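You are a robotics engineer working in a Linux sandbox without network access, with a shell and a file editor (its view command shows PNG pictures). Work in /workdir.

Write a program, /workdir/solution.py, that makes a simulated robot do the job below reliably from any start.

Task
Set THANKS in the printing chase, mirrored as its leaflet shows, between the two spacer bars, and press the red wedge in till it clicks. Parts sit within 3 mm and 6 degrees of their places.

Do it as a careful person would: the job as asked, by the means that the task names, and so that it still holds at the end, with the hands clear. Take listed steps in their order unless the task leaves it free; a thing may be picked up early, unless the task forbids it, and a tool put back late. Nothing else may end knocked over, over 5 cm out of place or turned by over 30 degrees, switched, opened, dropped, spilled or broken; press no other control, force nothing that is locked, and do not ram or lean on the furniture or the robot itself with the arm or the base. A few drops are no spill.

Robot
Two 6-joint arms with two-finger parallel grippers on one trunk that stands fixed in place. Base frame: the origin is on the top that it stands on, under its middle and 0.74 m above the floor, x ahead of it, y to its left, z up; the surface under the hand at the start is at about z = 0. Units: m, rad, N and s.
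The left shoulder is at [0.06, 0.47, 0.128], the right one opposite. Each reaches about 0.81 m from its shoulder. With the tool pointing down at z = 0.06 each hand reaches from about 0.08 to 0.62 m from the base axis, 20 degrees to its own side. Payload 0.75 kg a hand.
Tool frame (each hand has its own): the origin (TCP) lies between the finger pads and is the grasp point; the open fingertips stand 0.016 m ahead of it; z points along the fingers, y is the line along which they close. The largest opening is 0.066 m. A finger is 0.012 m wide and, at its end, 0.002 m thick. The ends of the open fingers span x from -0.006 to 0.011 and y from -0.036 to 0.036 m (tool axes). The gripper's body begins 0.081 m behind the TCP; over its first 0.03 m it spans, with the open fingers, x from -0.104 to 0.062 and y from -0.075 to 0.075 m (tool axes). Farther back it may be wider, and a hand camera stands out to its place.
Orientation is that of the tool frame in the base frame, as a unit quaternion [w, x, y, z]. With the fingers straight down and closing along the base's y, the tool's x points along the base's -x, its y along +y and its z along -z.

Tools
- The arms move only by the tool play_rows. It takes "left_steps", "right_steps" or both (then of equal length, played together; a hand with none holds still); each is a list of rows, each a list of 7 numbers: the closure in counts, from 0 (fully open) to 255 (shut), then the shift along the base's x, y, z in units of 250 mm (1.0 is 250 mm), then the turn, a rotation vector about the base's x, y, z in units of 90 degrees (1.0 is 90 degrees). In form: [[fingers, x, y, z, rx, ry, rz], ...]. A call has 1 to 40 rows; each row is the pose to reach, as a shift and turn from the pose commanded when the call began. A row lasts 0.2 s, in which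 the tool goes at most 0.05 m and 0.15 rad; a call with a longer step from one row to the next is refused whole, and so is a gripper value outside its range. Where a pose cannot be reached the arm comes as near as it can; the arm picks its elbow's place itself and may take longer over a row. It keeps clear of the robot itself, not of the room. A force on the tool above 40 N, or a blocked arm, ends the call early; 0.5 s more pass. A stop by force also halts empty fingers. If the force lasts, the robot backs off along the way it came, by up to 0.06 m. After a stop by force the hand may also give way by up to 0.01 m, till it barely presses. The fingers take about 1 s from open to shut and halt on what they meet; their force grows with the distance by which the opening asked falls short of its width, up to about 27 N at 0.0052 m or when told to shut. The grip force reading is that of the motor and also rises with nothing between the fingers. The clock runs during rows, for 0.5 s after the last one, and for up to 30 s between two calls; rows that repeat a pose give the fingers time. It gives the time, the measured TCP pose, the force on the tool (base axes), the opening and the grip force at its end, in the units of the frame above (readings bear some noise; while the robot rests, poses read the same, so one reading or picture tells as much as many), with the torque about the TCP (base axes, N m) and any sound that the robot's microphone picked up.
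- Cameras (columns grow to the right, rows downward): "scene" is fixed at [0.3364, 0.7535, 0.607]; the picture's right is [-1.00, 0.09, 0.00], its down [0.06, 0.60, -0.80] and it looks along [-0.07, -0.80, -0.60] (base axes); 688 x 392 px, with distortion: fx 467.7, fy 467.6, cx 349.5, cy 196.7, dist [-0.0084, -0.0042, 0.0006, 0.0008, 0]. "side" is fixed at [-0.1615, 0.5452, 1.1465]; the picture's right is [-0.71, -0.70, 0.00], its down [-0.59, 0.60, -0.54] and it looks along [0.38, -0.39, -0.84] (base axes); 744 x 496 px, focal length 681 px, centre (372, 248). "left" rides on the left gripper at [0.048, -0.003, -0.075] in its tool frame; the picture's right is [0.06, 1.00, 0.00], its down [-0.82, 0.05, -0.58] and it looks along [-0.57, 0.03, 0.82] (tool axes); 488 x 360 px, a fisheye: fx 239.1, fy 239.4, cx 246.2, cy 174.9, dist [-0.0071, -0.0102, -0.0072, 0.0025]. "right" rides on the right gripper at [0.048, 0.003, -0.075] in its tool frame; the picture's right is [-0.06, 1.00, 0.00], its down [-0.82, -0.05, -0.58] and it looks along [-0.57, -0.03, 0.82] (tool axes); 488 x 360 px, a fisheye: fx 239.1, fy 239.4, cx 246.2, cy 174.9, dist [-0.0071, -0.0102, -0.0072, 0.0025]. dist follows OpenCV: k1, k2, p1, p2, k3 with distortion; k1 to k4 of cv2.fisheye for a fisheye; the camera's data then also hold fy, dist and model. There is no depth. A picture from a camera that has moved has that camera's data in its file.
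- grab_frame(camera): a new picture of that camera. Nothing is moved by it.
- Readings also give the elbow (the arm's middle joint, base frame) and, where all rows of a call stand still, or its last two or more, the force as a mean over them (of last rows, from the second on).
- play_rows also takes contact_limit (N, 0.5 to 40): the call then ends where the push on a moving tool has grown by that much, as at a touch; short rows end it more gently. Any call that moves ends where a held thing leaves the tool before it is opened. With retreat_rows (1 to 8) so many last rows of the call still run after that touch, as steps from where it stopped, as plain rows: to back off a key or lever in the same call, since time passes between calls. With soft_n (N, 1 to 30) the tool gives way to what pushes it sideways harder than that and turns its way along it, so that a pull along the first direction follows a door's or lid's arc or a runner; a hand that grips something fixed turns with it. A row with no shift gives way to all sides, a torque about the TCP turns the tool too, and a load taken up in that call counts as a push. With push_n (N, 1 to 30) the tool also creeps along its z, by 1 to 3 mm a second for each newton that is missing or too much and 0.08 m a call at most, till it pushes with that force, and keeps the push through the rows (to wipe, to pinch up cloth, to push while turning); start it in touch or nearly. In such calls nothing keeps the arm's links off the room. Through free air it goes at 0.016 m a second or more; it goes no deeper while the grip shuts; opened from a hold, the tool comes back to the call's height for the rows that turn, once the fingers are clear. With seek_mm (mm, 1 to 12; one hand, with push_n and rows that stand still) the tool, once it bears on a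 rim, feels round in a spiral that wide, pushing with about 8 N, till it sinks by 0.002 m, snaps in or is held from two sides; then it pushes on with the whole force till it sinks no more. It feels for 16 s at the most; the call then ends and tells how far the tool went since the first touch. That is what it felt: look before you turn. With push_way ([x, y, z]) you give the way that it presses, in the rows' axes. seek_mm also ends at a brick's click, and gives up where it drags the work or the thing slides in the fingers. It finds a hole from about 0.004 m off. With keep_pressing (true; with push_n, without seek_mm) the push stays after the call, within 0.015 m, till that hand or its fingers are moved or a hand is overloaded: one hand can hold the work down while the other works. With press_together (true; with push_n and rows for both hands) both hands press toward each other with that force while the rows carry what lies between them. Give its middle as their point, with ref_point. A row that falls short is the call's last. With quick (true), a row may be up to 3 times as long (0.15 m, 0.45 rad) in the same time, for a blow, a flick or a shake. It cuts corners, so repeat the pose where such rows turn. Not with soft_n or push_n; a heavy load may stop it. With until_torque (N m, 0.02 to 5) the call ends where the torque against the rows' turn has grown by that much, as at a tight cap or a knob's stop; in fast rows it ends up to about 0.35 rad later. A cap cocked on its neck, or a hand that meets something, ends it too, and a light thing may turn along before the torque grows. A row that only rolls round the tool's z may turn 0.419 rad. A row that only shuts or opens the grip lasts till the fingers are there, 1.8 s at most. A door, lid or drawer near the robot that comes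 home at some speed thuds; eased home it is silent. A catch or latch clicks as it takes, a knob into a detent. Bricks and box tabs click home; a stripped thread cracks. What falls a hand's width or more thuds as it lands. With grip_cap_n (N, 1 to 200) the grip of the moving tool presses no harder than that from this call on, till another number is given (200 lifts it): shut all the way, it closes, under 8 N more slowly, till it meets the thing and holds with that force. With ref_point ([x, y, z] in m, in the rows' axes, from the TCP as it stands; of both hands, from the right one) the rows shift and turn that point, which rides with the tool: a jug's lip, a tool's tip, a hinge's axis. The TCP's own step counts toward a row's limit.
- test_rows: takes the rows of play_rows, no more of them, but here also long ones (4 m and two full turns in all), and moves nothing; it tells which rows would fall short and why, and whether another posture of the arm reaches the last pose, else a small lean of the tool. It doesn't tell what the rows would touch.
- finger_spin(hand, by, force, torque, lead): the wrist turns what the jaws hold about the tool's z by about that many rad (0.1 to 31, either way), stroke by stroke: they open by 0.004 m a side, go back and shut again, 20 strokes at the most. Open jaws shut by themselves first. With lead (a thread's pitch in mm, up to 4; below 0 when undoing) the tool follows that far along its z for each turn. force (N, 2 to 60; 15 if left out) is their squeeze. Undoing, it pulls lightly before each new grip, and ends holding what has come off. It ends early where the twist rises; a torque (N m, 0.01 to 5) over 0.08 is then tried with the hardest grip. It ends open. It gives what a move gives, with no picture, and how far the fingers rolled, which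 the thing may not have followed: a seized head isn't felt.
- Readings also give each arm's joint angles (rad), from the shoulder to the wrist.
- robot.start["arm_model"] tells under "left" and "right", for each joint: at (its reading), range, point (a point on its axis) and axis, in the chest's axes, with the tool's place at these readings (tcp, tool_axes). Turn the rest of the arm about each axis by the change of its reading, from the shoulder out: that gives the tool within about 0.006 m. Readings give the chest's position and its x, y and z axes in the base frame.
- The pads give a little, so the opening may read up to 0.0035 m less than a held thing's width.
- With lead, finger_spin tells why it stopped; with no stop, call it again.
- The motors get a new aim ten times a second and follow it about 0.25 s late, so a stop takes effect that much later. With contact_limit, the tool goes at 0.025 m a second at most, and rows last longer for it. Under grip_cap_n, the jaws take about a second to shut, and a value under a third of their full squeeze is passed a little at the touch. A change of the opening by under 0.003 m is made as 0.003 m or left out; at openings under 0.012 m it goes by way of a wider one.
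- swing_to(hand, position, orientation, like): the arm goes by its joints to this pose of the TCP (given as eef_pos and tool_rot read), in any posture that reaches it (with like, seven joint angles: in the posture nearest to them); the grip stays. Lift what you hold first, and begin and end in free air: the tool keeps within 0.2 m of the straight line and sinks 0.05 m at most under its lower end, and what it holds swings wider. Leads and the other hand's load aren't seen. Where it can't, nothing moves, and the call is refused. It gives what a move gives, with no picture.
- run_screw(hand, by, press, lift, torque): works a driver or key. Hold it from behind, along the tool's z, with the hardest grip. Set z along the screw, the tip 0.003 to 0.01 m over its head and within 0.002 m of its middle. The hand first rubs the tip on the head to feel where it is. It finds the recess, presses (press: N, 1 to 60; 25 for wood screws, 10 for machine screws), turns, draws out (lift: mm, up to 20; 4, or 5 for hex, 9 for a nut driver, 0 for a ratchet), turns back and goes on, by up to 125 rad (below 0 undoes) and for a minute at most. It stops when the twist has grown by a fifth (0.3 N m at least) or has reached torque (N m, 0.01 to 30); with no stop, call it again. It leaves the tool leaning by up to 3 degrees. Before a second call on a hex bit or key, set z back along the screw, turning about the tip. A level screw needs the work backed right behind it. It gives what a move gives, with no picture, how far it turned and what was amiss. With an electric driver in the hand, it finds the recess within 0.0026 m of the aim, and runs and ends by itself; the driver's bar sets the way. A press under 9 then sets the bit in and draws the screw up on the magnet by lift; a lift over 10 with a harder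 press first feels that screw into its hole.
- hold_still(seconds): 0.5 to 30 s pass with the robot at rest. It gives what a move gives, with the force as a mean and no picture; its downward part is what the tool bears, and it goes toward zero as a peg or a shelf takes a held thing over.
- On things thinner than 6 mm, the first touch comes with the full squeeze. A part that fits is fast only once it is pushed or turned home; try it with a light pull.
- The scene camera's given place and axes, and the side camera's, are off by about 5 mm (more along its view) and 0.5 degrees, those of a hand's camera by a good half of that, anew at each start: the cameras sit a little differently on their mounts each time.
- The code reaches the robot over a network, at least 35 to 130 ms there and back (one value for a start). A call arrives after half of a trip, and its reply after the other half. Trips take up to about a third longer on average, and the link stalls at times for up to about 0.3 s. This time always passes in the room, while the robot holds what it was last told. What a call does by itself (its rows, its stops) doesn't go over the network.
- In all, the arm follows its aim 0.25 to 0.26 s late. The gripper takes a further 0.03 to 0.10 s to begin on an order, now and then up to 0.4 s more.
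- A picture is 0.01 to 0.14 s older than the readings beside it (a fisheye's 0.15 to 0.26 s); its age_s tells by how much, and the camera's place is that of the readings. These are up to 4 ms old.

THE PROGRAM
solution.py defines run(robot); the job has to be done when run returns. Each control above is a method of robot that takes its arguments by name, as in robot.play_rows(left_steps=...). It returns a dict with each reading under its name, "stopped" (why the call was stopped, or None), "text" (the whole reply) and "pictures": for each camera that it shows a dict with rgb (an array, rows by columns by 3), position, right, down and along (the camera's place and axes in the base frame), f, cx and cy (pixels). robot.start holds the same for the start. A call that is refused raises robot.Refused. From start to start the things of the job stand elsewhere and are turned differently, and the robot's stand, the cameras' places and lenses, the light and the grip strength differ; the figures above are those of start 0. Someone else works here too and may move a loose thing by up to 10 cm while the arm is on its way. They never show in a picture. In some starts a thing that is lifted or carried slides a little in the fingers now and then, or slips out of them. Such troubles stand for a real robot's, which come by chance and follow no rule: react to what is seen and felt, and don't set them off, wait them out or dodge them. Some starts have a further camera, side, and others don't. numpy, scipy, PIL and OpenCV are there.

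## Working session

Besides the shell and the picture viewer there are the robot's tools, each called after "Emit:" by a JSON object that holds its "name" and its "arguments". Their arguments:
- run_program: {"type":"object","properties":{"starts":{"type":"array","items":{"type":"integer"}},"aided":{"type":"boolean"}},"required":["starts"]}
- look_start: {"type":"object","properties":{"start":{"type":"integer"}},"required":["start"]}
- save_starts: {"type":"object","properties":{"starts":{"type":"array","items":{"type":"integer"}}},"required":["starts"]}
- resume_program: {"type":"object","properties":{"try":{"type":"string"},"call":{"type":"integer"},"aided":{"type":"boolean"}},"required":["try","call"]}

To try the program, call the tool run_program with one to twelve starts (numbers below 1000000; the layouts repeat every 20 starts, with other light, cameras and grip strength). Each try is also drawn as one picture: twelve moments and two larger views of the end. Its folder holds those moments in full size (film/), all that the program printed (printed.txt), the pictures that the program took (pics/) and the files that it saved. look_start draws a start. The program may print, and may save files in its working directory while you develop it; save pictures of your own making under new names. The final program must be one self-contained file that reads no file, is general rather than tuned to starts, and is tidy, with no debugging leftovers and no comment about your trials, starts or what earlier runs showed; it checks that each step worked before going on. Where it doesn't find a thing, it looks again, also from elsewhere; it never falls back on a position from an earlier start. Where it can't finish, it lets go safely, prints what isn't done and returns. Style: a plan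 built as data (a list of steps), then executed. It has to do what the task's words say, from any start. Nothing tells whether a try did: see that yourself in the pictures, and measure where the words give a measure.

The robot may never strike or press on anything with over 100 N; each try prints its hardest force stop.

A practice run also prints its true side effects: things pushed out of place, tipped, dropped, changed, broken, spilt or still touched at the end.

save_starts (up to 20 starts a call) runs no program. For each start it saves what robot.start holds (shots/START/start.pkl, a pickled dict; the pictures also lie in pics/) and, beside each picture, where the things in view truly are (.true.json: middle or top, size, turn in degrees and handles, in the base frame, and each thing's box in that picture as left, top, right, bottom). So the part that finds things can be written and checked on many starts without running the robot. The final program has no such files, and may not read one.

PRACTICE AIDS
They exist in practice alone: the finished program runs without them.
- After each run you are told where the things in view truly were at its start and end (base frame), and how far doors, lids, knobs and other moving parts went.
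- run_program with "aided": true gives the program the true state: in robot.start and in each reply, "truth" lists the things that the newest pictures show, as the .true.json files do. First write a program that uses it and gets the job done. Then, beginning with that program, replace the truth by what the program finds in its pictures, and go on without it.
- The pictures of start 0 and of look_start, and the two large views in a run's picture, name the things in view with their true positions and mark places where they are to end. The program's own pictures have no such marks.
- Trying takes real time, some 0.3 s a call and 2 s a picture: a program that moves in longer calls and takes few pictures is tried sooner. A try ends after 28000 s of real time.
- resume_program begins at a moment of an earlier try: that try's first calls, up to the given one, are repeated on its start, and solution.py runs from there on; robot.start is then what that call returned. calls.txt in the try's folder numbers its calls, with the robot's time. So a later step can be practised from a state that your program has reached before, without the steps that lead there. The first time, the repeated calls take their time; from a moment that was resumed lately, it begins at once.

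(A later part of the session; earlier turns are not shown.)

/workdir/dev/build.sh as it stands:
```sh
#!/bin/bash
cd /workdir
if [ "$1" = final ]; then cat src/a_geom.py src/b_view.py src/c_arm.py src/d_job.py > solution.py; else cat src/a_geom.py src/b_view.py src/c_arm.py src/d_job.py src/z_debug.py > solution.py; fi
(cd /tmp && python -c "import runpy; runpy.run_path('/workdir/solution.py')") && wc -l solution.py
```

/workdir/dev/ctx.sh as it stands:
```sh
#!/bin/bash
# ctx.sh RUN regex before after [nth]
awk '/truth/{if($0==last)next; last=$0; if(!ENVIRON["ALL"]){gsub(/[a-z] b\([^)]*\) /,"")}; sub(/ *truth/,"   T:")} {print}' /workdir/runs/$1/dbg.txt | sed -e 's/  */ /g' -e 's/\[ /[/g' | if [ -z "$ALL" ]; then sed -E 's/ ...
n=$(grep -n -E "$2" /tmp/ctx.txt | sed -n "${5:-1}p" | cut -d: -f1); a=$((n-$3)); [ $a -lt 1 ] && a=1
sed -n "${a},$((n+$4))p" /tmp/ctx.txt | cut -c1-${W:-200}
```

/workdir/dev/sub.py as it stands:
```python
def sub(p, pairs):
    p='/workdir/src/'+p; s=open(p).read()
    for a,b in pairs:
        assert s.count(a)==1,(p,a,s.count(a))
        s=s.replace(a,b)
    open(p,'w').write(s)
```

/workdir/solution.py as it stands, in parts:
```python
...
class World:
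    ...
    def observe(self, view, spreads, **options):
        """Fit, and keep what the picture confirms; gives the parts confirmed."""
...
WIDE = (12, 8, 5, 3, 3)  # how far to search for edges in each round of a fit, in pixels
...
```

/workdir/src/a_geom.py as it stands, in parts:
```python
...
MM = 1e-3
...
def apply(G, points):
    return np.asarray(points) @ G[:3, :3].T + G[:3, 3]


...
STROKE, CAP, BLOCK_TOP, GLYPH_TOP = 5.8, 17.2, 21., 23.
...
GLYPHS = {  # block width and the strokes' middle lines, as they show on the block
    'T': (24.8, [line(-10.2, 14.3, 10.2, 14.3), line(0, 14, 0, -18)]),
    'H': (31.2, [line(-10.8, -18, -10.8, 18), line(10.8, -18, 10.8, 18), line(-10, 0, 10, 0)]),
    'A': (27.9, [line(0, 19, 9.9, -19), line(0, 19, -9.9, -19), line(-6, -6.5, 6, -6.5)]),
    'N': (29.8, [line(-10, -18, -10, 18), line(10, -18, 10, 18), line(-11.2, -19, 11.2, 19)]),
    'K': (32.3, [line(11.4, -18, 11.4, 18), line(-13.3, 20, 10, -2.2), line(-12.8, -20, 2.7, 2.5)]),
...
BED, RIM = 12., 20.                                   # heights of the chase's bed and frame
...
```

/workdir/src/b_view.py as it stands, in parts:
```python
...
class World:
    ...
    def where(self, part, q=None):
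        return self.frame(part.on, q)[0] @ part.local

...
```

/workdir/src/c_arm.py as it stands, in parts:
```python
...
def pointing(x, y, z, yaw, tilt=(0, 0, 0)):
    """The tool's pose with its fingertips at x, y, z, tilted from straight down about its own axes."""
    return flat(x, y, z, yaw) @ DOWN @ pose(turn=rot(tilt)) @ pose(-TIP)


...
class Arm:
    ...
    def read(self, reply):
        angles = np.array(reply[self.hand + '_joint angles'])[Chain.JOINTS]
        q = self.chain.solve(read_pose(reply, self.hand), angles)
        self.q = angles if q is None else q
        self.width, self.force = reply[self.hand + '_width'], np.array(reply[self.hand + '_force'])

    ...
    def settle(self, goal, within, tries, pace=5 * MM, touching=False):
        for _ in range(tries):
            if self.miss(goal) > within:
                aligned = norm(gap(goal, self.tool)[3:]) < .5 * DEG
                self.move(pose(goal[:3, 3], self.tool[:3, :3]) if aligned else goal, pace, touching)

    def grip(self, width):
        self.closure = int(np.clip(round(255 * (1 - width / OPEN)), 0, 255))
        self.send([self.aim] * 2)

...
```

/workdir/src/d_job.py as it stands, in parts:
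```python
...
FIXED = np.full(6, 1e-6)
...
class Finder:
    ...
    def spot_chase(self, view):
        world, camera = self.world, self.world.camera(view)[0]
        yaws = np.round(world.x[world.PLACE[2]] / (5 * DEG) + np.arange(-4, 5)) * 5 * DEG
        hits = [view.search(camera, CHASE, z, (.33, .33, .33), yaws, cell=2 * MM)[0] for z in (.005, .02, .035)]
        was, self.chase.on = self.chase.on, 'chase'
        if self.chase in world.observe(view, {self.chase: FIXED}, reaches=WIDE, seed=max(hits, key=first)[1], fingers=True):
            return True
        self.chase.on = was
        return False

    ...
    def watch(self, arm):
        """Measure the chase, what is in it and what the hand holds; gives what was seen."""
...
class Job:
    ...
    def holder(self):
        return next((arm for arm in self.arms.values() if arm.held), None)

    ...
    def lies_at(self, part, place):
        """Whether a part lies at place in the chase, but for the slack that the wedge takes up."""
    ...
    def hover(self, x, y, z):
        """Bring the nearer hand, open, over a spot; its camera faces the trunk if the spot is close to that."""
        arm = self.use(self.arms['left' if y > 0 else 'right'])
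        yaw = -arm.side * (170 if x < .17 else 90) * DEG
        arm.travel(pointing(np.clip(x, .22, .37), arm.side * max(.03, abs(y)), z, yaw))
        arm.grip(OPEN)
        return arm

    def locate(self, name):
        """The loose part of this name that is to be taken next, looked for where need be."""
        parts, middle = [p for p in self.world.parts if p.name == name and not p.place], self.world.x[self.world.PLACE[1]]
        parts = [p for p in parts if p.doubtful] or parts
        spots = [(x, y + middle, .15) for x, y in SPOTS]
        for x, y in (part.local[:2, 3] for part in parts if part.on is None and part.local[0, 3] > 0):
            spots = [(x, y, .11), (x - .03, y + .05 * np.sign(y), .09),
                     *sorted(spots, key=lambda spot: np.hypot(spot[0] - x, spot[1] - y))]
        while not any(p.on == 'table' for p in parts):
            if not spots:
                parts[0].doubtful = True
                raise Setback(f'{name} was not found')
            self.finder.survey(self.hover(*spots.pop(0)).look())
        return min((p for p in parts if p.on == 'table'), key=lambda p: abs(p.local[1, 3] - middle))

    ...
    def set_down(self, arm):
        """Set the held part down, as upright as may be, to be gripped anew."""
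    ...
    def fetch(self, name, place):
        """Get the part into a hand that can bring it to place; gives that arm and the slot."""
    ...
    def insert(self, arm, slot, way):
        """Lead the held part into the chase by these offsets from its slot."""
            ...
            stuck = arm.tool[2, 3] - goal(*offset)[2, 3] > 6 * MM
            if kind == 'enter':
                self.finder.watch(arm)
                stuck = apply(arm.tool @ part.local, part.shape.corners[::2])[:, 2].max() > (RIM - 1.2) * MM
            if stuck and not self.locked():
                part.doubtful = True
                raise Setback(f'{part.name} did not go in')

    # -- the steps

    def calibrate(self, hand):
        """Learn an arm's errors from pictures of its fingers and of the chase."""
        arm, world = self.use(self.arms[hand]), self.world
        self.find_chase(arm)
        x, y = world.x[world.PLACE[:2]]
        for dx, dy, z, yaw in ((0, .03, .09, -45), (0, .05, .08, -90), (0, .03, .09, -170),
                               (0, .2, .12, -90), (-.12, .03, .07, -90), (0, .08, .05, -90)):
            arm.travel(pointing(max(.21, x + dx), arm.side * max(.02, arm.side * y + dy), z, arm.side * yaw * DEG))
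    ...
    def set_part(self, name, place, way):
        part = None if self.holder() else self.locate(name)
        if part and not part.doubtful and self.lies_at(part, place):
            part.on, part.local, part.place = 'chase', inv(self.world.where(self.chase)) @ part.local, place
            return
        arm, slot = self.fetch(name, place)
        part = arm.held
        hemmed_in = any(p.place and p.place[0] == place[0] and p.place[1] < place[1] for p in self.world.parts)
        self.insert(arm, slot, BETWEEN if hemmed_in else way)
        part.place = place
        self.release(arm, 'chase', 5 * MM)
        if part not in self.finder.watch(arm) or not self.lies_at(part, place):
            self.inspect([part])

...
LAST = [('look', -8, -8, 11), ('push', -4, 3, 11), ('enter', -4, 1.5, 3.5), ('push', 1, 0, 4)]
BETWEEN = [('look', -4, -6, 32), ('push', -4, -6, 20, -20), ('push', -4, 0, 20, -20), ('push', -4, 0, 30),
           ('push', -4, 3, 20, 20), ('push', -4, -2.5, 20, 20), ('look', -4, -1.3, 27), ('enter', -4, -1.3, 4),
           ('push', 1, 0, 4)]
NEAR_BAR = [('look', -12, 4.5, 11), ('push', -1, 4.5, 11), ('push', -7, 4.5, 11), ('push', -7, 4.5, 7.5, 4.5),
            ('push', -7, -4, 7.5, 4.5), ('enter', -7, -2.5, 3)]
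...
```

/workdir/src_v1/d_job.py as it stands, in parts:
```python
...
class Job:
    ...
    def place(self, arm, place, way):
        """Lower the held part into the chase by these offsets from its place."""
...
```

```bash
cd /workdir && dev/ctx.sh 033_start5 'out of the left' 25 22; echo ======; NOT=' v[0-9]' dev/ctx.sh 033_start7 'INJECT redo' 12 50
```

```text
!! SETBACK INJECT redo N
>> step 7 set N call 338
> insert ('N', 'left')
 T: spa(37 0 20 y90 t0) spa(-25 -1 20 y90 t0) chase [0.34, 0.01, 0.01] -90.0
 c339 mv l 1 (353.2 16.8 81.6 y90.9 t0.3) err [1.58 1.72 -0.35] [0.24 0.28 0.44] F [-7. 11.3 -1.6] w 38.9 HELD N d [-3 0 1] tilt 0 est 0
 c340 v68 N 0.83/160 (3.2 -0.3 33.0 y-179.5 t0.6) =(8.5 10.6 48.5 y-89.9 t0.5)
 c340 v68 chase 0.99/162 [342.72 9.5 0.19] | bar 0.68/130 (-24.8 -1.4 11.9 y89.9 t0.0) | bar 0.76/123 (38.5 -0.4 11.8 y90.2 t0.0) | N 0.87/160 (3.2 -0.3 33.0 y-179.5 t0.5) =(9.6 10.6 48.8 y-89.8 t0.4)
 T: spa(37 0 20 y90 t0) spa(-25 -1 20 y90 t0) chase [0.34, 0.01, 0.01] -90.0
 c341 mv l 2 (352.0 15.1 78.8 y90.9 t0.5) err [1.82 -0.73 1.81] [-0.21 -0.24 0.03] F [1.4 -0.9 1.9] w 38.9 HELD N d [-5 1 0] tilt 0 est 0
 T: spa(37 0 20 y90 t0) spa(-25 -1 20 y90 t0) chase [0.34, 0.01, 0.01] -90.0
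 c342 mv l 1 (351.0 15.0 77.0 y90.8 t0.4) err [0.81 -0.83 -0.01] [0.17 0. -0.08] F [8.4 -10.9 -0.2] w 38.9 HELD N d [-5 1 0] tilt 0 est 0
 c343 v69 N 0.83/159 (3.5 -0.0 32.0 y-179.4 t0.5) =(7.3 8.9 45.1 y-89.8 t0.4)
 c343 v69 chase 0.99/154 [342.77 9.43 0.19] | bar 0.75/126 (-24.8 -1.7 11.9 y89.9 t0.0) | bar 0.71/121 (38.7 -0.4 11.9 y90.5 t0.0) | N 0.82/166 (3.4 -0.1 32.2 y-179.4 t0.6) =(7.1 9.0 44.8 y-89.8 t0.4)
 T: spa(37 0 20 y90 t0) spa(-25 -1 20 y90 t0) chase [0.34, 0.01, 0.01] -90.0
 c344 mv l 13 (348.0 25.4 63.6 y90.6 t20.3) err [-1.92 -1.26 0.19] [-0.15 -0.07 -0.27] F [5.6 -8.7 -0.7] w 38.9 HELD N d [-4 1 -1] tilt 20 est 20
 T: spa(37 0 20 y90 t0) spa(-25 -1 20 y90 t0) chase [0.34, 0.01, 0.01] -90.0
 c345 mv l 1 (348.0 25.5 63.6 y90.6 t20.3) err [-1.92 -1.16 0.19] [-0. -0. 0.] F [6. -8.6 -0.9] w 38.9 HELD N d [-4 2 -1] tilt 20 est 20
 T: spa(37 0 20 y90 t0) spa(-25 -1 20 y90 t0) chase [0.34, 0.01, 0.01] -90.0
 c346 mv l 3 (346.9 29.9 64.1 y90.3 t20.6) err [-2.95 -2.75 0.65] [-0.25 -0.15 -0.2 ] F [5.6 -9. -1.6] w 38.9 HELD N d [-5 1 -1] tilt 20 est 20
 T: spa(37 0 20 y90 t0) spa(-25 -1 20 y90 t0) chase [0.34, 0.01, 0.01] -90.0
 c347 mv l 2 (347.4 30.0 64.5 y90.3 t20.6) err [-2.46 -2.64 1.05] [-0.4 -0.37 -0.44] F [-2.4 1.4 1. ] w 38.9 HELD N d [-5 1 -1] tilt 20 est 20
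 T: spa(37 0 20 y90 t0) spa(-25 -1 20 y90 t0) chase [0.34, 0.01, 0.01] -90.0
 c348 mv l 13 (348.8 22.8 72.4 y90.7 t0.5) err [-1.16 1.4 -1.79] [0.17 0.09 -0.07] F [-2. 5.9 -0.2] w 38.9 HELD N d [-4 1 -1] tilt 0 est 0
 T: spa(37 0 20 y90 t0) spa(-25 -1 20 y90 t0) chase [0.34, 0.01, 0.01] -90.0
 c349 mv l 1 (349.1 22.4 72.4 y90.7 t0.6) err [-0.86 1.01 -1.78] [-0.08 -0.08 0. ] F [-4.8 8.7 -1.5] w 38.9 HELD N d [-4 0 -1] tilt 0 est 0
!! SETBACK a place is out of the left arm's reach
>> step 7 set N call 349
> insert ('N', 'left')
 T: spa(37 0 20 y90 t0) spa(-25 -1 20 y90 t0) chase [0.34, 0.01, 0.01] -90.0
 c350 mv l 1 (348.9 22.9 75.4 y90.7 t0.6) err [-0.21 0.49 -2.79] [-0. 0. -0.01] F [1.2 -2.3 -3.1] w 38.9 HELD N d [-4 1 -1] tilt 0 est 0
 T: spa(37 0 20 y90 t0) spa(-25 -1 20 y90 t0) chase [0.34, 0.01, 0.01] -90.0
 c351 mv l 1 (349.3 16.5 79.6 y90.7 t0.7) err [-0.68 1.13 -0.1 ] [-0.06 -0.14 -0.13] F [-6.3 10.1 -2.1] w 38.9 HELD N d [-5 0 -1] tilt 0 est 0
 c352 v70 N 0.84/158 (3.6 0.1 31.8 y-179.3 t0.5) =(6.0 10.8 47.7 y-90.1 t0.3)
 c352 v70 chase 0.99/155 [342.63 9.5 0.19] | bar 0.67/127 (-24.9 -1.4 11.9 y90.0 t0.0) | bar 0.69/122 (38.7 -0.3 11.9 y90.4 t0.0) | N 0.84/158 (3.6 0.1 31.8 y-179.3 t0.5) =(6.2 10.7 47.9 y-90.1 t0.3)
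 T: spa(37 0 20 y90 t0) spa(-25 -1 20 y90 t0) chase [0.34, 0.01, 0.01] -90.0
 c353 mv l 1 (349.6 15.5 77.4 y90.7 t0.8) err [-0.09 0.2 1.59] [-0.14 -0.08 -0.05] F [-3.7 7.4 -0.5] w 38.9 HELD N d [-5 0 -1] tilt 0 est 0
 c354 v71 N 0.77/174 (3.5 -0.0 32.1 y-179.3 t0.6) =(6.0 9.6 45.2 y-90.1 t0.2)
 c354 v71 chase 0.99/154 [342.59 9.63 0.18] | bar 0.66/126 (-24.9 -1.5 11.9 y89.9 t0.0) | bar 0.71/119 (38.7 -0.3 11.9 y90.5 t0.0) | N 0.76/169 (3.5 -0.0 32.0 y-179.3 t0.6) =(6.1 9.4 45.3 y-90.1 t0.3)
 T: spa(37 0 20 y90 t0) spa(-25 -1 20 y90 t0) chase [0.34, 0.01, 0.01] -90.0
 c355 mv l 1 (350.0 14.3 77.5 y90.7 t1.1) err [0.32 -1.15 1.5 ] [-0.25 -0.2 -0.07] F [-0.7 -0.6 1.4] w 38.9 HELD N d [-4 0 -2] tilt 1 est 1
 T: spa(37 0 20 y90 t0) spa(-25 -1 20 y90 t0) chase [0.34, 0.01, 0.01] -90.0
 c356 mv l 13 (348.0 25.0 64.4 y90.7 t19.9) err [-1.72 -1.64 1.1 ] [0.2 0.1 -0.3] F [5. -7.9 -0.9] w 38.9 HELD N d [-4 1 -2] tilt 19 est 20
 T: spa(37 0 20 y90 t0) spa(-25 -1 20 y90 t0) chase [0.34, 0.01, 0.01] -90.0
 c357 mv l 1 (348.0 25.2 64.7 y90.7 t19.9) err [-1.72 -1.44 1.4 ] [-0. -0. -0.] F [5.2 -8.7 -1.9] w 38.9 HELD N d [-4 1 -1] tilt 19 est 20
 T: spa(37 0 20 y90 t0) spa(-25 -1 20 y90 t0) chase [0.34, 0.01, 0.01] -90.0
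 c358 mv l 3 (346.8 29.4 63.7 y90.5 t20.1) err [-2.84 -3.23 0.35] [-0.23 -0.13 -0.12] F [6.1 -9.3 -0.8] w 38.9 HELD N d [-5 1 -1] tilt 20 est 20
 T: spa(37 0 20 y90 t0) spa(-25 -1 20 y90 t0) chase [0.34, 0.01, 0.01] -90.0
 c359 mv l 2 (345.9 29.8 64.4 y90.3 t20.1) err [-3.74 -2.86 1.07] [-0.02 0.27 -0.3 ] F [2.9 -6.4 -1.5] w 38.9 HELD N d [-5 1 -2] tilt 20 est 20
======
 c403 still 54 {} w 51.9 (345.8 -70.1 84.6 y-89.6 t0.3) [-5.9 -7.8 -1.4]
 c404 mv r 3 (345.4 -69.8 62.9 y-90.1 t0.4) err [1.12 2.17 2.06] [0.19 -0.28 0.12] F [0.4 0.7 2.3] w 51.9 
 c405 mv r 1 (344.1 -71.0 60.5 y-90.1 t0.4) err [-0.18 0.99 -0.35] [0.16 0.17 0.01] F [6.4 8.4 -1.6] w 51.9 
 c407 mv r 4 (343.3 -71.6 47.7 y-90.1 t0.8) err [-1.11 0.17 2.52] [0.46 -0.13 -0.01] F [0.2 -0.4 2.6] w 51.9 
 T: spa(38 0 20 y90 t0) spa(-24 -1 20 y91 t2) chase [0.34, -0.09, 0.01] -90.0
 c408 mv r 1 (343.4 -71.9 45.8 y-89.8 t0.3) err [-1.02 -0.05 0.65] [0.23 -0.14 -0. ] F [-5.3 -6.7 2.9] w 51.9 
 T: spa(38 0 20 y90 t0) spa(-23 -1 20 y91 t3) chase [0.34, -0.09, 0.01] -90.0
 c409 mv r 1 (343.6 -71.9 45.8 y-89.8 t0.4) err [-0.82 -0.05 0.64] [0.08 -0.08 -0. ] F [-4.3 -4. 2.8] w 51.9 
 T: spa(38 0 20 y90 t0) spa(-25 -1 20 y90 t0) chase [0.34, -0.09, 0.01] -90.0
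 c410 still 255 {} w 38.9 (343.3 -72.0 45.2 y-89.6 t0.3) [-2.5 -3. 4. ]
 T: spa(38 0 20 y90 t0) spa(-25 -1 20 y90 t0) chase [0.34, -0.09, 0.01] -90.0
 c411 mv r 5 (343.4 -73.6 75.2 y-89.5 t0.7) err [0.1 -1.68 -3.39] [-0.9 0.36 0.06] F [-0.2 -0.3 -4.8] w 38.9 HELD N d [4 0 -1] tilt 1 est 1
!! SETBACK INJECT redo N
>> step 7 set N call 411
> insert ('N', 'right')
 T: spa(38 0 20 y90 t0) spa(-25 -1 20 y90 t0) chase [0.34, -0.09, 0.01] -90.0
 c412 mv r 1 (342.3 -75.1 80.5 y-89.3 t0.6) err [0.15 1.63 0.5 ] [0.32 0.06 0.32] F [6.2 9.8 -0.7] w 38.9 HELD N d [4 0 0] tilt 0 est 0
 T: spa(38 0 20 y90 t0) spa(-25 -1 20 y90 t0) chase [0.34, -0.09, 0.01] -90.0
 c414 mv r 1 (343.1 -78.1 77.9 y-89.6 t0.2) err [0.22 0.07 1.16] [0.2 -0.2 0.05] F [0.8 1.2 2.6] w 38.9 HELD N d [5 -2 -1] tilt 1 est 0
 T: spa(38 0 20 y90 t0) spa(-25 -1 20 y90 t0) chase [0.34, -0.09, 0.01] -90.0
 c416 mv r 1 (343.1 -78.3 77.0 y-89.8 t0.2) err [0.26 -0.29 0.45] [-0.01 0.13 -0.16] F [0.7 0.1 2.8] w 38.9 HELD N d [5 -1 -1] tilt 1 est 0
 T: spa(38 0 20 y90 t0) spa(-25 -1 20 y90 t0) chase [0.34, -0.09, 0.01] -90.0
 c417 mv r 11 (342.8 -69.2 62.4 y-89.6 t19.7) err [0.01 -2.24 0.75] [0.12 -0.1 -0. ] F [-6.4 -10.6 1.2] w 38.9 HELD N d [6 0 -1] tilt 20 est 20
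 c418 mv r 1 (342.8 -69.1 62.4 y-89.6 t19.7) err [0.01 -2.14 0.75] [-0. -0. -0.] F [-2.2 -4.9 3.5] w 38.9 HELD N d [6 0 -1] tilt 20 est 20
 T: spa(38 0 20 y90 t0) spa(-25 -1 20 y90 t0) chase [0.34, -0.09, 0.01] -90.0
 c419 mv r 3 (343.1 -63.4 62.0 y-89.8 t19.8) err [0.36 -2.43 0.3 ] [-0.08 -0.12 -0.15] F [-5.9 -10.9 -0.6] w 38.9 HELD N d [6 0 -1] tilt 20 est 20
 T: spa(38 0 20 y90 t0) spa(-25 -1 20 y90 t0) chase [0.34, -0.09, 0.01] -90.0
 c420 mv r 1 (343.2 -63.0 62.0 y-89.9 t20.0) err [0.42 -1.95 0.32] [-0.26 0.22 -0.12] F [-6.9 -12.7 -1. ] w 38.9 HELD N d [6 0 -1] tilt 20 est 20
 T: spa(38 0 20 y90 t0) spa(-25 -1 20 y90 t0) chase [0.34, -0.09, 0.01] -90.0
 c421 mv r 11 (341.3 -71.3 74.4 y-89.4 t0.1) err [-1.44 0.66 -0.11] [-0.14 0.1 0.17] F [5.6 9.3 -1. ] w 38.9 HELD N d [5 -1 0] tilt 0 est 0
 T: spa(38 0 20 y90 t0) spa(-25 -1 20 y90 t0) chase [0.34, -0.09, 0.01] -90.0
 c422 mv r 1 (341.6 -71.0 74.8 y-89.3 t0.3) err [-1.15 0.97 0.27] [0.25 -0.07 0.16] F [1.7 5.4 -2. ] w 38.9 HELD N d [5 -2 -1] tilt 0 est 0
 T: spa(38 0 20 y90 t0) spa(-25 -1 20 y90 t0) chase [0.34, -0.09, 0.01] -90.0
 c423 mv r 12 (341.1 -80.3 64.1 y-89.2 t20.2) err [-1.73 -0.11 0.74] [0.04 -0.05 0.38] F [5.5 7.7 -2.1] w 38.9 HELD N d [5 -3 -2] tilt 20 est 20
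 T: spa(38 0 20 y90 t0) spa(-25 -1 20 y90 t0) chase [0.34, -0.09, 0.01] -90.0
 c424 mv r 1 (340.6 -80.8 64.1 y-89.1 t20.1) err [-2.25 -0.51 0.68] [-0.08 0.21 0.21] F [-2.9 -3.1 0.9] w 38.9 HELD N d [4 -2 -1] tilt 20 est 20
 T: spa(38 0 20 y90 t0) spa(-25 -1 20 y90 t0) chase [0.34, -0.09, 0.01] -90.0
 c425 mv r 2 (339.8 -82.4 65.4 y-88.9 t20.3) err [-3.07 3.33 1.99] [0.14 -0.01 0.64] F [5.2 8.4 -0.7] w 38.9 HELD N d [4 -2 -1] tilt 20 est 20
 T: spa(38 0 20 y90 t0) spa(-25 -1 20 y90 t0) chase [0.34, -0.09, 0.01] -90.0
 c426 mv r 2 (340.3 -82.4 65.4 y-88.9 t20.4) err [-2.57 3.34 1.98] [0.23 -0.08 0.63] F [2.6 4.9 -0.8] w 38.9 HELD N d [5 -3 -1] tilt 20 est 20
 T: spa(38 0 20 y90 t0) spa(-25 -1 20 y90 t0) chase [0.34, -0.09, 0.01] -90.0
 c427 mv r 12 (341.9 -74.3 68.7 y-89.7 t0.2) err [-0.85 -0.99 -2.75] [0.03 0.12 -0.15] F [-5.7 -7.7 -0.3] w 38.9 HELD N d [5 -1 -1] tilt 0 est 0
 T: spa(38 0 20 y90 t0) spa(-25 -1 20 y90 t0) chase [0.34, -0.09, 0.01] -90.0
 c428 mv r 1 (342.0 -74.3 70.1 y-89.8 t0.1) err [-0.75 -1.01 -1.43] [-0.16 -0.01 -0. ] F [-5.9 -6.5 -1.3] w 38.9 HELD N d [5 -1 -1] tilt 0 est 0
 T: spa(38 0 20 y90 t0) spa(-25 -1 20 y90 t0) chase [0.34, -0.09, 0.01] -90.0
 c429 mv r 1 (342.5 -74.0 71.9 y-89.8 t0.1) err [-0.25 -0.71 0.38] [0. -0. -0.] F [-5.9 -8.1 -0.7] w 38.9 HELD N d [5 -1 -1] tilt 1 est 0
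 T: spa(38 0 20 y90 t0) spa(-25 -1 20 y90 t0) chase [0.34, -0.09, 0.01] -90.0
 c431 mv r 1 (342.6 -72.5 73.0 y-89.4 t0.5) err [-0.16 0.74 1.72] [-0.12 -0.05 0.05] F [5. 7.1 -1.3] w 38.9 HELD N d [5 -1 -1] tilt 0 est 0
 T: spa(38 0 20 y90 t0) spa(-25 -1 20 y90 t0) chase [0.34, -0.09, 0.01] -90.0
 c432 mv r 9 (343.8 -73.3 51.6 y-89.1 t0.6) err [1.04 -0.02 3.3 ] [0.16 -0.13 0.33] F [0.1 -0.8 3.7] w 38.9 HELD N d [5 0 0] tilt 7 est 0
 T: spa(38 0 20 y90 t0) spa(-25 -1 20 y90 t0) chase [0.34, -0.09, 0.01] -90.0
 c433 mv r 2 (343.7 -73.2 50.1 y-89.1 t0.8) err [0.93 -0. 1.78] [0.16 0.01 0. ] F [1.4 -0.3 2.6] w 38.9 HELD N d [5 0 0] tilt 7 est 0
 T: spa(38 0 20 y90 t0) spa(-25 -1 20 y90 t0) chase [0.34, -0.09, 0.01] -90.0
 T: spa(38 0 20 y90 t0) spa(-25 -1 20 y90 t0) chase [0.34, -0.09, 0.01] -90.0
 c435 mv r 2 (345.4 -72.5 48.0 y-89.4 t0.9) err [-2.3 -1.25 0.39] [-0.62 0.29 0.16] F [-7. -10.8 0.6] w 38.9 HELD N d [5 0 -1] tilt 5 est 1
 T: spa(38 0 20 y90 t0) spa(-25 -1 20 y90 t0) chase [0.34, -0.09, 0.01] -90.0
 c436 mv r 1 (345.5 -72.6 47.7 y-89.5 t1.0) err [-2.21 -1.35 0.1 ] [-0.71 0.37 0.08] F [-6. -7.9 0.5] w 38.9 HELD N d [6 0 -1] tilt 5 est 1
> release (10.0 13.6 16.1 y-89.9 t0.8)
 T: spa(38 0 20 y90 t0) spa(-25 -1 20 y90 t0) chase [0.34, -0.09, 0.01] -90.0
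 c437 still 85 {} w 43.8 (346.2 -71.9 48.1 y-89.7 t0.9) [-4.3 -6.1 -0.7]
 c438 mv r 3 (346.3 -73.1 65.0 y-89.6 t1.1) err [0.11 -1.22 -1. ] [-0.32 -0.02 0.07] F [-1.1 0.9 -4.7] w 43.8 
 c439 still 0 {} w 65.8 (346.2 -73.3 65.5 y-89.6 t1.2) [0.7 1. -4.3]
>> step 12 check the loose forme call 440
```

```bash
cd /workdir && cat > /tmp/e.py <<'EOF'
exec(open('/workdir/dev/sub.py').read())
sub('d_job.py',[('''        arm, slot = self.fetch(name, place)
        part = arm.held
        hemmed_in = any(p.place and p.place[0] == place[0] and p.place[1] < place[1] for p in self.world.parts)
        self.insert(arm, slot, BETWEEN if hemmed_in else way)
''','''        if any(p.place and p.place[0] == place[0] and p.place[1] < place[1] for p in self.world.parts):
            self.make_room(name, place)
            way = BETWEEN
        arm, slot = self.fetch(name, place)
        part = arm.held
        self.insert(arm, slot, way)
'''),
('''    # -- the steps
''','''    def make_room(self, name, place):
        """Push the letters on both sides of a letter's place apart with the shut fingers."""
        if self.holder():
            self.set_down(self.holder())
        if self.lies_at(self.locate(name), place):
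            return
        middle, spare = np.array([place[0] - 3, place[1] - 1, BED]), GLYPHS[name][0] / 2 - 7
        arm = self.hover(*apply(self.world.where(self.chase), middle * MM)[:2], .07)
        self.finder.watch(arm)
        arm.grip(0)
        for y, z in ((0, 28), (0, 14), (spare + 3, 14), (-spare - 4, 14), (0, 14), (0, 34)):
            goal = pointing(*(middle + (0, y, z)) * MM, -arm.side * np.pi / 2)
            arm.settle(self.world.where(self.chase) @ goal, MM, 2, 4 * MM, touching=z < GLYPH_TOP)

    # -- the steps
'''),
('''BETWEEN = [('look', -4, -6, 32), ('push', -4, -6, 20, -20), ('push', -4, 0, 20, -20), ('push', -4, 0, 30),
           ('push', -4, 3, 20, 20), ('push', -4, -2.5, 20, 20), ('look', -4, -1.3, 27), ('enter', -4, -1.3, 4),
           ('push', 1, 0, 4)]
''','''BETWEEN = [('look', -3, -1.3, 27), ('enter', -3, -1.3, 4), ('push', 1, 0, 4)]
''')])
EOF
python /tmp/e.py; grep -n "def set_part" -A20 src/d_job.py
```

```text
497:    def set_part(self, name, place, way):
498-        part = None if self.holder() else self.locate(name)
499-        if part and not part.doubtful and self.lies_at(part, place):
500-            part.on, part.local, part.place = 'chase', inv(self.world.where(self.chase)) @ part.local, place
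501-            return
502-        if any(p.place and p.place[0] == place[0] and p.place[1] < place[1] for p in self.world.parts):
503-            self.make_room(name, place)
504-            way = BETWEEN
505-        arm, slot = self.fetch(name, place)
506-        part = arm.held
507-        self.insert(arm, slot, way)
508-        part.place = place
509-        self.release(arm, 'chase', 5 * MM)
510-        if part not in self.finder.watch(arm) or not self.lies_at(part, place):
511-            self.inspect([part])
512-
513-    def inspect(self, parts=None):
514-        """See that parts lie at their places; while they are loose, the others are to be set again."""
515-        if self.holder():
516-            self.set_down(self.holder())
517-        parts, (x, y) = parts or [p for p in self.world.parts if p.place], self.world.x[self.world.PLACE[:2]]
```

```bash
cd /workdir && cat > /tmp/e.py <<'EOF'
exec(open('/workdir/dev/sub.py').read())
sub('d_job.py',[('''        if self.holder():
            self.set_down(self.holder())
        if self.lies_at(self.locate(name), place):
            return
        middle, spare''','''        self.set_down(self.holder() or self.fetch(name, place)[0])
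        middle, spare'''),
('''        """Push the letters on both sides of a letter's place apart with the shut fingers."""''',
'''        """Lay a letter aside and push its neighbours in the chase apart with the shut fingers."""'''),
('''        if self.chase in world.observe(view, {self.chase: FIXED}, reaches=WIDE, seed=max(hits, key=first)[1], fingers=True):
''','''        if world.observe(view, {self.chase: FIXED}, reaches=WIDE, seed=max(hits, key=first)[1], fingers=True):
'''),
('''        parts, middle = [p for p in self.world.parts if p.name == name and not p.place], self.world.x[self.world.PLACE[1]]
        parts = [p for p in parts if p.doubtful] or parts
''','''        parts = [p for p in self.world.parts if p.name == name and not p.place]
        parts, middle = [p for p in parts if p.doubtful] or parts, self.world.x[self.world.PLACE[1]]
''')])
EOF
python /tmp/e.py; dev/build.sh && printf "\n_REDO = 'N'\n" >> solution.py; cat dev/resume.py
```

```text
1665 solution.py
# resume.py RUN STEP : build solution.py that goes on from that step; prints the call number
import sys,pickle,base64,os
L=pickle.load(open(f'/workdir/runs/{sys.argv[1]}/log.pkl','rb')); st=[s for s in L['states'] if s['label']==int(sys.argv[2])][int(sys.argv[3]) if len(sys.argv)>3 else 0]
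start={k:v for k,v in L['start'].items() if k not in('truth','text')}
start['pictures']={h:{k:v for k,v in p.items() if k!='rgb'} for h,p in start['pictures'].items()}
os.system('/workdir/dev/build.sh')
open('/workdir/solution.py','a').write('\nimport base64\n_RESUME = pickle.loads(base64.b64decode(%r))\n'%base64.b64encode(pickle.dumps((start,st))))
print('call',st['call'])
```

Emit:
{"name": "run_program", "arguments": {"starts": [5,7,9], "aided": true}}

```text
start 5: the program ran to its end; ended at 748 s after 431 calls; force stops 0; side effects: none; picture: runs/034_start5/film.png
truly, at the start (base frame, m): letter s block middle [0.326, 0.309, 0.016], turned -86.0 degrees; letter k block middle [0.255, 0.302, 0.016], turned -81.0 degrees; letter n block middle [0.403, 0.257, 0.016], turned -86.0 degrees; letter a block middle [0.396, 0.317, 0.016], turned -82.0 degrees; letter h block middle [0.333, 0.249, 0.016], turned -81.0 degrees; letter t block middle [0.209, 0.073, 0.012], turned 179.0 degrees; spacer bar middle [0.363, -0.19, 0.012], turned 2.0 degrees; spacer bar middle [0.365, -0.236, 0.012], turned 2.0 degrees; locking wedge middle [0.367, -0.284, 0.021], turned 2.0 degrees; printing chase middle [0.34, 0.01, 0.01], turned -90.0 degrees; spacer tray middle [0.365, -0.238, 0.006], turned -88.0 degrees; letter e block middle [0.262, 0.241, 0.016], turned -88.0 degrees; letter r block middle [0.339, 0.188, 0.016], turned -88.0 degrees; type tray middle [0.333, 0.249, 0.006], turned -84.0 degrees; type leaflet middle [0.605, -0.032, 0.133], turned -88.0 degrees; folded cream t-shirt middle [0.305, -0.455, 0.031], turned -89.0 degrees
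truly, at the end (base frame, m): letter s block middle [0.351, 0.084, 0.024], turned -90.0 degrees; letter k block middle [0.351, 0.056, 0.024], turned -90.0 degrees; letter n block middle [0.351, 0.024, 0.024], turned -90.0 degrees; letter a block middle [0.351, -0.005, 0.024], turned -90.0 degrees; letter h block middle [0.351, -0.035, 0.024], turned -90.0 degrees; letter t block middle [0.351, -0.063, 0.024], turned -90.0 degrees; spacer bar middle [0.378, 0.009, 0.02], turned 90.0 degrees; spacer bar middle [0.324, 0.01, 0.02], turned 90.0 degrees; locking wedge middle [0.306, 0.01, 0.029], turned 90.0 degrees; letter e block middle [0.262, 0.241, 0.016], turned -88.0 degrees; folded cream t-shirt middle [0.305, -0.455, 0.031], turned -89.0 degrees; folded cream t-shirt middle [0.315, -0.451, 0.01], turned -91.0 degrees; type tray middle [0.333, 0.249, 0.006], turned -84.0 degrees; spacer tray middle [0.365, -0.238, 0.006], turned -88.0 degrees; letter r block middle [0.339, 0.188, 0.016], turned -88.0 degrees; printing chase middle [0.34, 0.01, 0.01], turned -90.0 degrees
check the loose forme: INJECT redo N
Done.

start 7: the program ran to its end; ended at 867 s after 528 calls; force stops 0; side effects: none; picture: runs/034_start7/film.png
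truly, at the start (base frame, m): letter s block middle [0.34, 0.221, 0.016], turned -92.0 degrees; letter k block middle [0.276, 0.088, 0.016], turned -21.0 degrees; letter n block middle [0.427, 0.101, 0.016], turned 84.0 degrees; letter a block middle [0.401, 0.208, 0.016], turned 89.0 degrees; letter h block middle [0.34, 0.16, 0.016], turned -87.0 degrees; letter t block middle [0.192, -0.032, 0.012], turned -81.0 degrees; spacer bar middle [0.33, -0.263, 0.012], turned -5.0 degrees; spacer bar middle [0.326, -0.308, 0.012], turned -5.0 degrees; locking wedge middle [0.321, -0.356, 0.021], turned -5.0 degrees; letter r block middle [0.34, 0.099, 0.016], turned -94.0 degrees; letter e block middle [0.269, 0.16, 0.016], turned -94.0 degrees; type tray middle [0.34, 0.16, 0.006], turned -90.0 degrees; spacer tray middle [0.325, -0.31, 0.006], turned -95.0 degrees; printing chase middle [0.34, -0.09, 0.01], turned -90.0 degrees; type leaflet middle [0.58, -0.063, 0.133], turned -90.0 degrees; folded cream t-shirt middle [0.305, -0.555, 0.031], turned -89.0 degrees
truly, at the end (base frame, m): letter s block middle [0.351, -0.017, 0.024], turned -90.0 degrees; letter k block middle [0.351, -0.045, 0.024], turned -90.0 degrees; letter n block middle [0.351, -0.076, 0.024], turned 90.0 degrees; letter a block middle [0.351, -0.105, 0.024], turned -90.0 degrees; letter h block middle [0.351, -0.135, 0.024], turned -90.0 degrees; letter t block middle [0.351, -0.163, 0.024], turned -90.0 degrees; spacer bar middle [0.378, -0.091, 0.02], turned 90.0 degrees; spacer bar middle [0.324, -0.09, 0.02], turned 90.0 degrees; locking wedge middle [0.306, -0.09, 0.029], turned 89.0 degrees; spacer tray middle [0.325, -0.31, 0.006], turned -95.0 degrees; letter e block middle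 [0.269, 0.16, 0.016], turned -94.0 degrees; type tray middle [0.34, 0.16, 0.006], turned -90.0 degrees; folded cream t-shirt middle [0.305, -0.555, 0.031], turned -89.0 degrees; folded cream t-shirt middle [0.315, -0.551, 0.01], turned -91.0 degrees; letter r block middle [0.34, 0.099, 0.016], turned -94.0 degrees; printing chase middle [0.34, -0.09, 0.01], turned -90.0 degrees
set H: H is not where it was
check the loose forme: INJECT redo N
Done.

start 9: the program ran to its end; ended at 1088 s after 655 calls; force stops 0; side effects: none; picture: runs/034_start9/film.png
truly, at the start (base frame, m): letter s block middle [0.34, 0.271, 0.016], turned -92.0 degrees; letter k block middle [0.269, 0.271, 0.016], turned -87.0 degrees; letter n block middle [0.411, 0.21, 0.016], turned -92.0 degrees; letter a block middle [0.411, 0.271, 0.016], turned -88.0 degrees; letter h block middle [0.34, 0.21, 0.016], turned -87.0 degrees; letter t block middle [0.173, 0.21, 0.012], turned 157.0 degrees; spacer bar middle [0.324, -0.229, 0.012], turned -3.0 degrees; spacer bar middle [0.322, -0.275, 0.012], turned -3.0 degrees; locking wedge middle [0.32, -0.323, 0.021], turned -3.0 degrees; letter r block middle [0.34, 0.149, 0.016], turned -94.0 degrees; letter e block middle [0.269, 0.21, 0.016], turned -94.0 degrees; type tray middle [0.34, 0.21, 0.006], turned -90.0 degrees; printing chase middle [0.34, -0.04, 0.01], turned -90.0 degrees; spacer tray middle [0.322, -0.277, 0.006], turned -93.0 degrees; type leaflet middle [0.6, 0.019, 0.133], turned -87.0 degrees; truffle tray middle [0.607, -0.156, 0.566], turned -90.0 degrees
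truly, at the end (base frame, m): letter s block middle [0.351, 0.034, 0.024], turned -90.0 degrees; letter k block middle [0.351, 0.006, 0.024], turned -90.0 degrees; letter n block middle [0.351, -0.026, 0.024], turned -90.0 degrees; letter a block middle [0.351, -0.055, 0.024], turned -90.0 degrees; letter h block middle [0.351, -0.085, 0.024], turned -90.0 degrees; letter t block middle [0.351, -0.113, 0.024], turned -90.0 degrees; spacer bar middle [0.378, -0.04, 0.02], turned 90.0 degrees; spacer bar middle [0.324, -0.04, 0.02], turned 90.0 degrees; locking wedge middle [0.306, -0.04, 0.029], turned 90.0 degrees; spacer tray middle [0.322, -0.277, 0.006], turned -93.0 degrees; letter e block middle [0.269, 0.21, 0.016], turned -94.0 degrees; folded cream t-shirt middle [0.305, -0.505, 0.031], turned -89.0 degrees; type tray middle [0.34, 0.21, 0.006], turned -90.0 degrees; folded cream t-shirt middle [0.315, -0.501, 0.01], turned -91.0 degrees; letter r block middle [0.34, 0.149, 0.016], turned -94.0 degrees; printing chase middle [0.34, -0.04, 0.01], turned -90.0 degrees
set N: N is not where it was
check the loose forme: INJECT redo N
set N: N did not go in
set N: N did not go in
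Done.
```

```bash
cd /workdir && ALL=1 W=260 dev/ctx.sh 034_start9 'N did not go in' 22 2 | sed -E 's/chase [01]\.[0-9]+\/[0-9]+ \[[^]]*\] \| //; s/bar [01]\.[0-9]+\/[0-9]+ \([^)]*\) \| //g'; echo; grep -n "truth" runs/034_start9/dbg.txt | awk -F: '{print $1": "$2}' | sed -e 's/  */ /g' | tail -45 | cut -c1-200 | uniq -f2 | head -14
```

```text
> insert ('N', 'right')
 T: s b(8 74 24 y-90 t0) k b(8 46 24 y-90 t0) n b(8 13 60 y-90 t0) a b(7 -15 24 y-90 t0) h b(9 -45 24 y-90 t0) t b(8 -73 24 y-90 t0) spa(38 0 20 y90 t0) spa(-24 -1 20 y90 t0) chase [0.34, -0.04, 0.01] -90.0
 c490 mv r 7 (345.5 -25.5 78.0 y-90.1 t0.3) err [-1.67 -0.84 1.21] [-0.32 0.15 0.52] F [-6.4 -9.9 -1.9] w 38.7 HELD N d [3 2 0] tilt 0 est 0
 c491 v89 N 0.82/156 (5.2 0.0 28.5 y0.1 t0.2) =(8.3 12.5 49.4 y-89.6 t0.3)
 c491 v89 H 1.00/68 (9.4 -45.4 12.0 y-89.8 t0.0) | A 0.99/128 (8.2 -15.4 11.9 y-90.1 t0.0) | K 0.95/39 (8.6 45.8 12.0 y-90.3 t0.0) | S 0.98/120 (8.3 74.8 12.0 y-90.0 t0.1) | bar 
 T: s b(8 74 24 y-90 t0) k b(8 46 24 y-90 t0) n b(9 15 51 y-90 t0) a b(7 -15 24 y-90 t0) h b(9 -45 24 y-90 t0) t b(8 -73 24 y-90 t0) spa(38 0 20 y90 t0) spa(-24 -1 20 y90 t0) chase [0.34, -0.04, 0.01] -90.0
 c492 mv r 3 (346.9 -23.3 68.8 y-90.2 t0.3) err [0.47 -0.18 1.32] [-0.06 -0.01 -0.12] F [-3.1 -4.3 0.3] w 38.7 HELD N d [2 4 -1] tilt 0 est 0
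 c493 v90 N 0.86/155 (5.2 -0.1 28.5 y0.1 t0.1) =(9.8 14.7 40.4 y-89.9 t0.3)
 c493 v90 H 1.00/53 (9.5 -45.5 12.0 y-89.1 t0.0) | A 0.99/128 (8.2 -15.4 11.9 y-90.0 t0.0) | K 0.96/56 (8.5 45.9 12.0 y-90.7 t0.0) | S 1.00/120 (8.4 74.8 12.0 y-90.2 t0.1) | bar
 c493 v90 H 1.00/53 (9.5 -45.5 12.0 y-89.1 t0.0) | A 0.99/128 (8.2 -15.4 11.9 y-90.0 t0.0) | K 0.96/56 (8.5 45.9 12.0 y-90.7 t0.0) | S 1.00/120 (8.3 74.8 12.0 y-90.1 t0.1) | N 0.86
 T: s b(8 74 24 y-90 t0) k b(8 46 24 y-90 t0) n b(10 15 51 y-90 t0) a b(7 -15 24 y-90 t0) h b(9 -45 24 y-90 t0) t b(8 -73 24 y-90 t0) spa(38 0 20 y90 t0) spa(-24 -1 20 y90 t0) chase [0.34, -0.04, 0.01] -90.0
 c494 mv r 1 (347.7 -23.3 68.7 y-90.2 t0.1) err [1.27 -0.36 1.22] [0.18 -0.27 0.06] F [2.6 2.4 -1. ] w 38.7 HELD N d [2 4 -1] tilt 0 est 0
 T: s b(8 74 24 y-90 t0) k b(8 46 24 y-90 t0) n b(10 16 51 y-90 t0) a b(7 -15 24 y-90 t0) h b(9 -45 24 y-90 t0) t b(8 -73 24 y-90 t0) spa(38 0 20 y90 t0) spa(-24 -1 20 y90 t0) chase [0.34, -0.04, 0.01] -90.0
 c495 mv r 1 (347.8 -23.0 68.9 y-90.2 t0.3) err [1.38 -0.06 1.42] [-0. -0.17 -0. ] F [2.4 3.7 0.3] w 38.7 HELD N d [2 4 -1] tilt 0 est 0
 c496 mv r 1 (347.7 -22.9 69.1 y-90.2 t0.3) err [1.29 0.04 1.62] [-0. -0. -0.] F [2.8 2.8 -0.8] w 38.7 HELD N d [2 4 -1] tilt 0 est 0
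 T: s b(8 74 24 y-90 t0) k b(8 46 23 y-90 t0) n b(11 17 43 y-90 t4) a b(7 -15 24 y-90 t0) h b(9 -45 24 y-90 t0) t b(8 -73 24 y-90 t0) spa(38 0 20 y90 t0) spa(-24 -1 20 y90 t0) chase [0.34, -0.04, 0.01] -90.0
 c497 mv r 9 (347.8 -21.7 60.0 y-90.4 t1.2) err [1.42 1.19 15.49] [1.05 -0.41 -0.13] F [0.8 -3.7 17.6] w 39.0 HELD N d [3 4 0] tilt 4 est 1
 T: s b(8 74 24 y-90 t0) k b(9 46 23 y-90 t0) n b(11 16 43 y-90 t5) a b(7 -15 24 y-90 t0) h b(9 -45 24 y-90 t0) t b(8 -73 24 y-90 t0) spa(38 0 20 y90 t0) spa(-24 -1 20 y90 t0) chase [0.34, -0.04, 0.01] -90.0
 c498 mv r 6 (348.9 -21.9 59.8 y-90.5 t1.3) err [2.53 1.08 15.29] [1. -0.84 -0.12] F [-2. -5.2 16.3] w 39.0 HELD N d [2 3 0] tilt 5 est 1
 c499 v91 N 0.90/155 (4.9 -0.2 28.1 y-0.1 t2.3) =(12.4 17.3 31.8 y-89.8 t3.4)
 c499 v91 H 1.00/43 (9.6 -45.7 12.0 y-89.6 t0.0) | A 0.99/128 (8.3 -15.5 12.0 y-90.0 t0.0) | K 0.99/72 (9.4 46.2 11.9 y-90.6 t0.1) | S 0.98/122 (8.7 74.9 12.0 y-90.1 t0.1) | bar 0.9
 c499 v91 H 1.00/43 (9.5 -45.7 12.0 y-89.6 t0.0) | A 0.99/128 (8.2 -15.5 12.0 y-90.0 t0.0) | K 0.99/72 (9.4 46.2 11.9 y-90.6 t0.1) | S 0.99/122 (8.7 74.9 12.0 y-90.1 t0.1) | N 0.90
!! SETBACK N did not go in
>> step 7 set N call 499
> set_down 

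775: truth s b(9 74 24 y-90 t1) k b(10 46 24 y-90 t1) a b(7 -15 24 y-90 t0) h b(9 -45 24 y-90 t0) t b(8 -73 24 y-90 t0) spa(38 0 20 y90 t0) spa(-24 -1 20 y90 t0) chase [0.34, -0.04, 0.01] -90.0
777: truth s b(8 74 24 y-90 t0) k b(9 45 24 y-90 t0) a b(7 -15 24 y-90 t0) h b(9 -45 24 y-90 t0) t b(8 -73 24 y-90 t0) spa(38 0 20 y90 t0) spa(-24 -1 20 y90 t0) chase [0.34, -0.04, 0.01] -90.0
779: truth s b(8 74 24 y-90 t0) k b(9 45 24 y-90 t0) a b(8 -15 24 y-90 t0) h b(9 -45 24 y-90 t0) t b(8 -73 24 y-90 t0) spa(38 0 20 y90 t0) spa(-24 -1 20 y90 t0) chase [0.34, -0.04, 0.01] -90.0
781: truth s b(8 74 24 y-90 t0) k b(9 45 24 y-90 t0) a b(8 -14 24 y-90 t0) h b(9 -45 24 y-90 t0) t b(8 -73 24 y-90 t0) spa(38 0 20 y90 t0) spa(-24 -1 20 y90 t0) chase [0.34, -0.04, 0.01] -90.0
804: truth s b(8 74 24 y-90 t0) k b(9 45 24 y-90 t0) n b(11 13 57 y-90 t0) a b(8 -14 24 y-90 t0) h b(9 -45 24 y-90 t0) t b(8 -73 24 y-90 t0) spa(38 0 20 y90 t0) spa(-24 -1 20 y90 t0) chase [0.34, -0.0
809: truth s b(8 74 24 y-90 t0) k b(9 45 24 y-90 t0) n b(12 16 56 y-90 t1) a b(8 -14 24 y-90 t0) h b(9 -45 24 y-90 t0) t b(8 -73 24 y-90 t0) spa(38 0 20 y90 t0) spa(-24 -1 20 y90 t0) chase [0.34, -0.0
811: truth s b(8 74 24 y-90 t0) k b(9 45 24 y-90 t0) n b(11 16 52 y-90 t0) a b(8 -14 24 y-90 t0) h b(9 -45 24 y-90 t0) t b(8 -73 24 y-90 t0) spa(38 0 20 y90 t0) spa(-24 -1 20 y90 t0) chase [0.34, -0.0
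813: truth s b(8 74 24 y-90 t0) k b(9 45 24 y-90 t0) n b(9 15 49 y-90 t0) a b(8 -14 24 y-90 t0) h b(9 -45 24 y-90 t0) t b(8 -73 24 y-90 t0) spa(38 0 20 y90 t0) spa(-24 -1 20 y90 t0) chase [0.34, -0.04
817: truth s b(8 74 24 y-90 t0) k b(9 45 24 y-90 t0) n b(8 14 47 y-90 t0) a b(8 -14 24 y-90 t0) h b(9 -45 24 y-90 t0) t b(8 -73 24 y-90 t0) spa(38 0 20 y90 t0) spa(-24 -1 20 y90 t0) chase [0.34, -0.04
819: truth s b(8 74 24 y-90 t0) k b(9 45 24 y-90 t0) n b(7 13 48 y-90 t1) a b(8 -14 24 y-90 t0) h b(9 -45 24 y-90 t0) t b(8 -73 24 y-90 t0) spa(38 0 20 y90 t0) spa(-24 -1 20 y90 t0) chase [0.34, -0.04
821: truth s b(8 74 24 y-90 t0) k b(9 45 24 y-90 t0) n b(7 15 48 y-90 t0) a b(8 -14 24 y-90 t0) h b(9 -45 24 y-90 t0) t b(8 -73 24 y-90 t0) spa(38 0 20 y90 t0) spa(-24 -1 20 y90 t0) chase [0.34, -0.04
823: truth s b(9 74 24 y-90 t0) k b(10 46 23 y-90 t0) n b(9 17 44 y-90 t1) a b(8 -14 24 y-90 t0) h b(9 -45 24 y-90 t0) t b(8 -73 24 y-90 t0) spa(38 0 20 y90 t0) spa(-24 -1 20 y90 t0) chase [0.34, -0.0
825: truth s b(9 74 24 y-90 t0) k b(11 46 23 y-90 t0) n b(10 17 43 y-90 t3) a b(8 -14 24 y-90 t0) h b(9 -45 24 y-90 t0) t b(8 -73 24 y-90 t0) spa(38 0 20 y90 t0) spa(-24 -1 20 y90 t0) chase [0.34, -0.
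833: truth s b(9 74 24 y-90 t0) k b(11 46 24 y-90 t0) n b(12 19 57 y-90 t3) a b(8 -14 24 y-90 t0) h b(9 -45 24 y-90 t0) t b(8 -73 24 y-90 t0) spa(38 0 20 y90 t0) spa(-24 -1 20 y90 t0) chase [0.34, -0.
```

```bash
cd /workdir && dev/build.sh && printf '\n_DROP = .16\n' >> solution.py
```

```text
1665 solution.py
```

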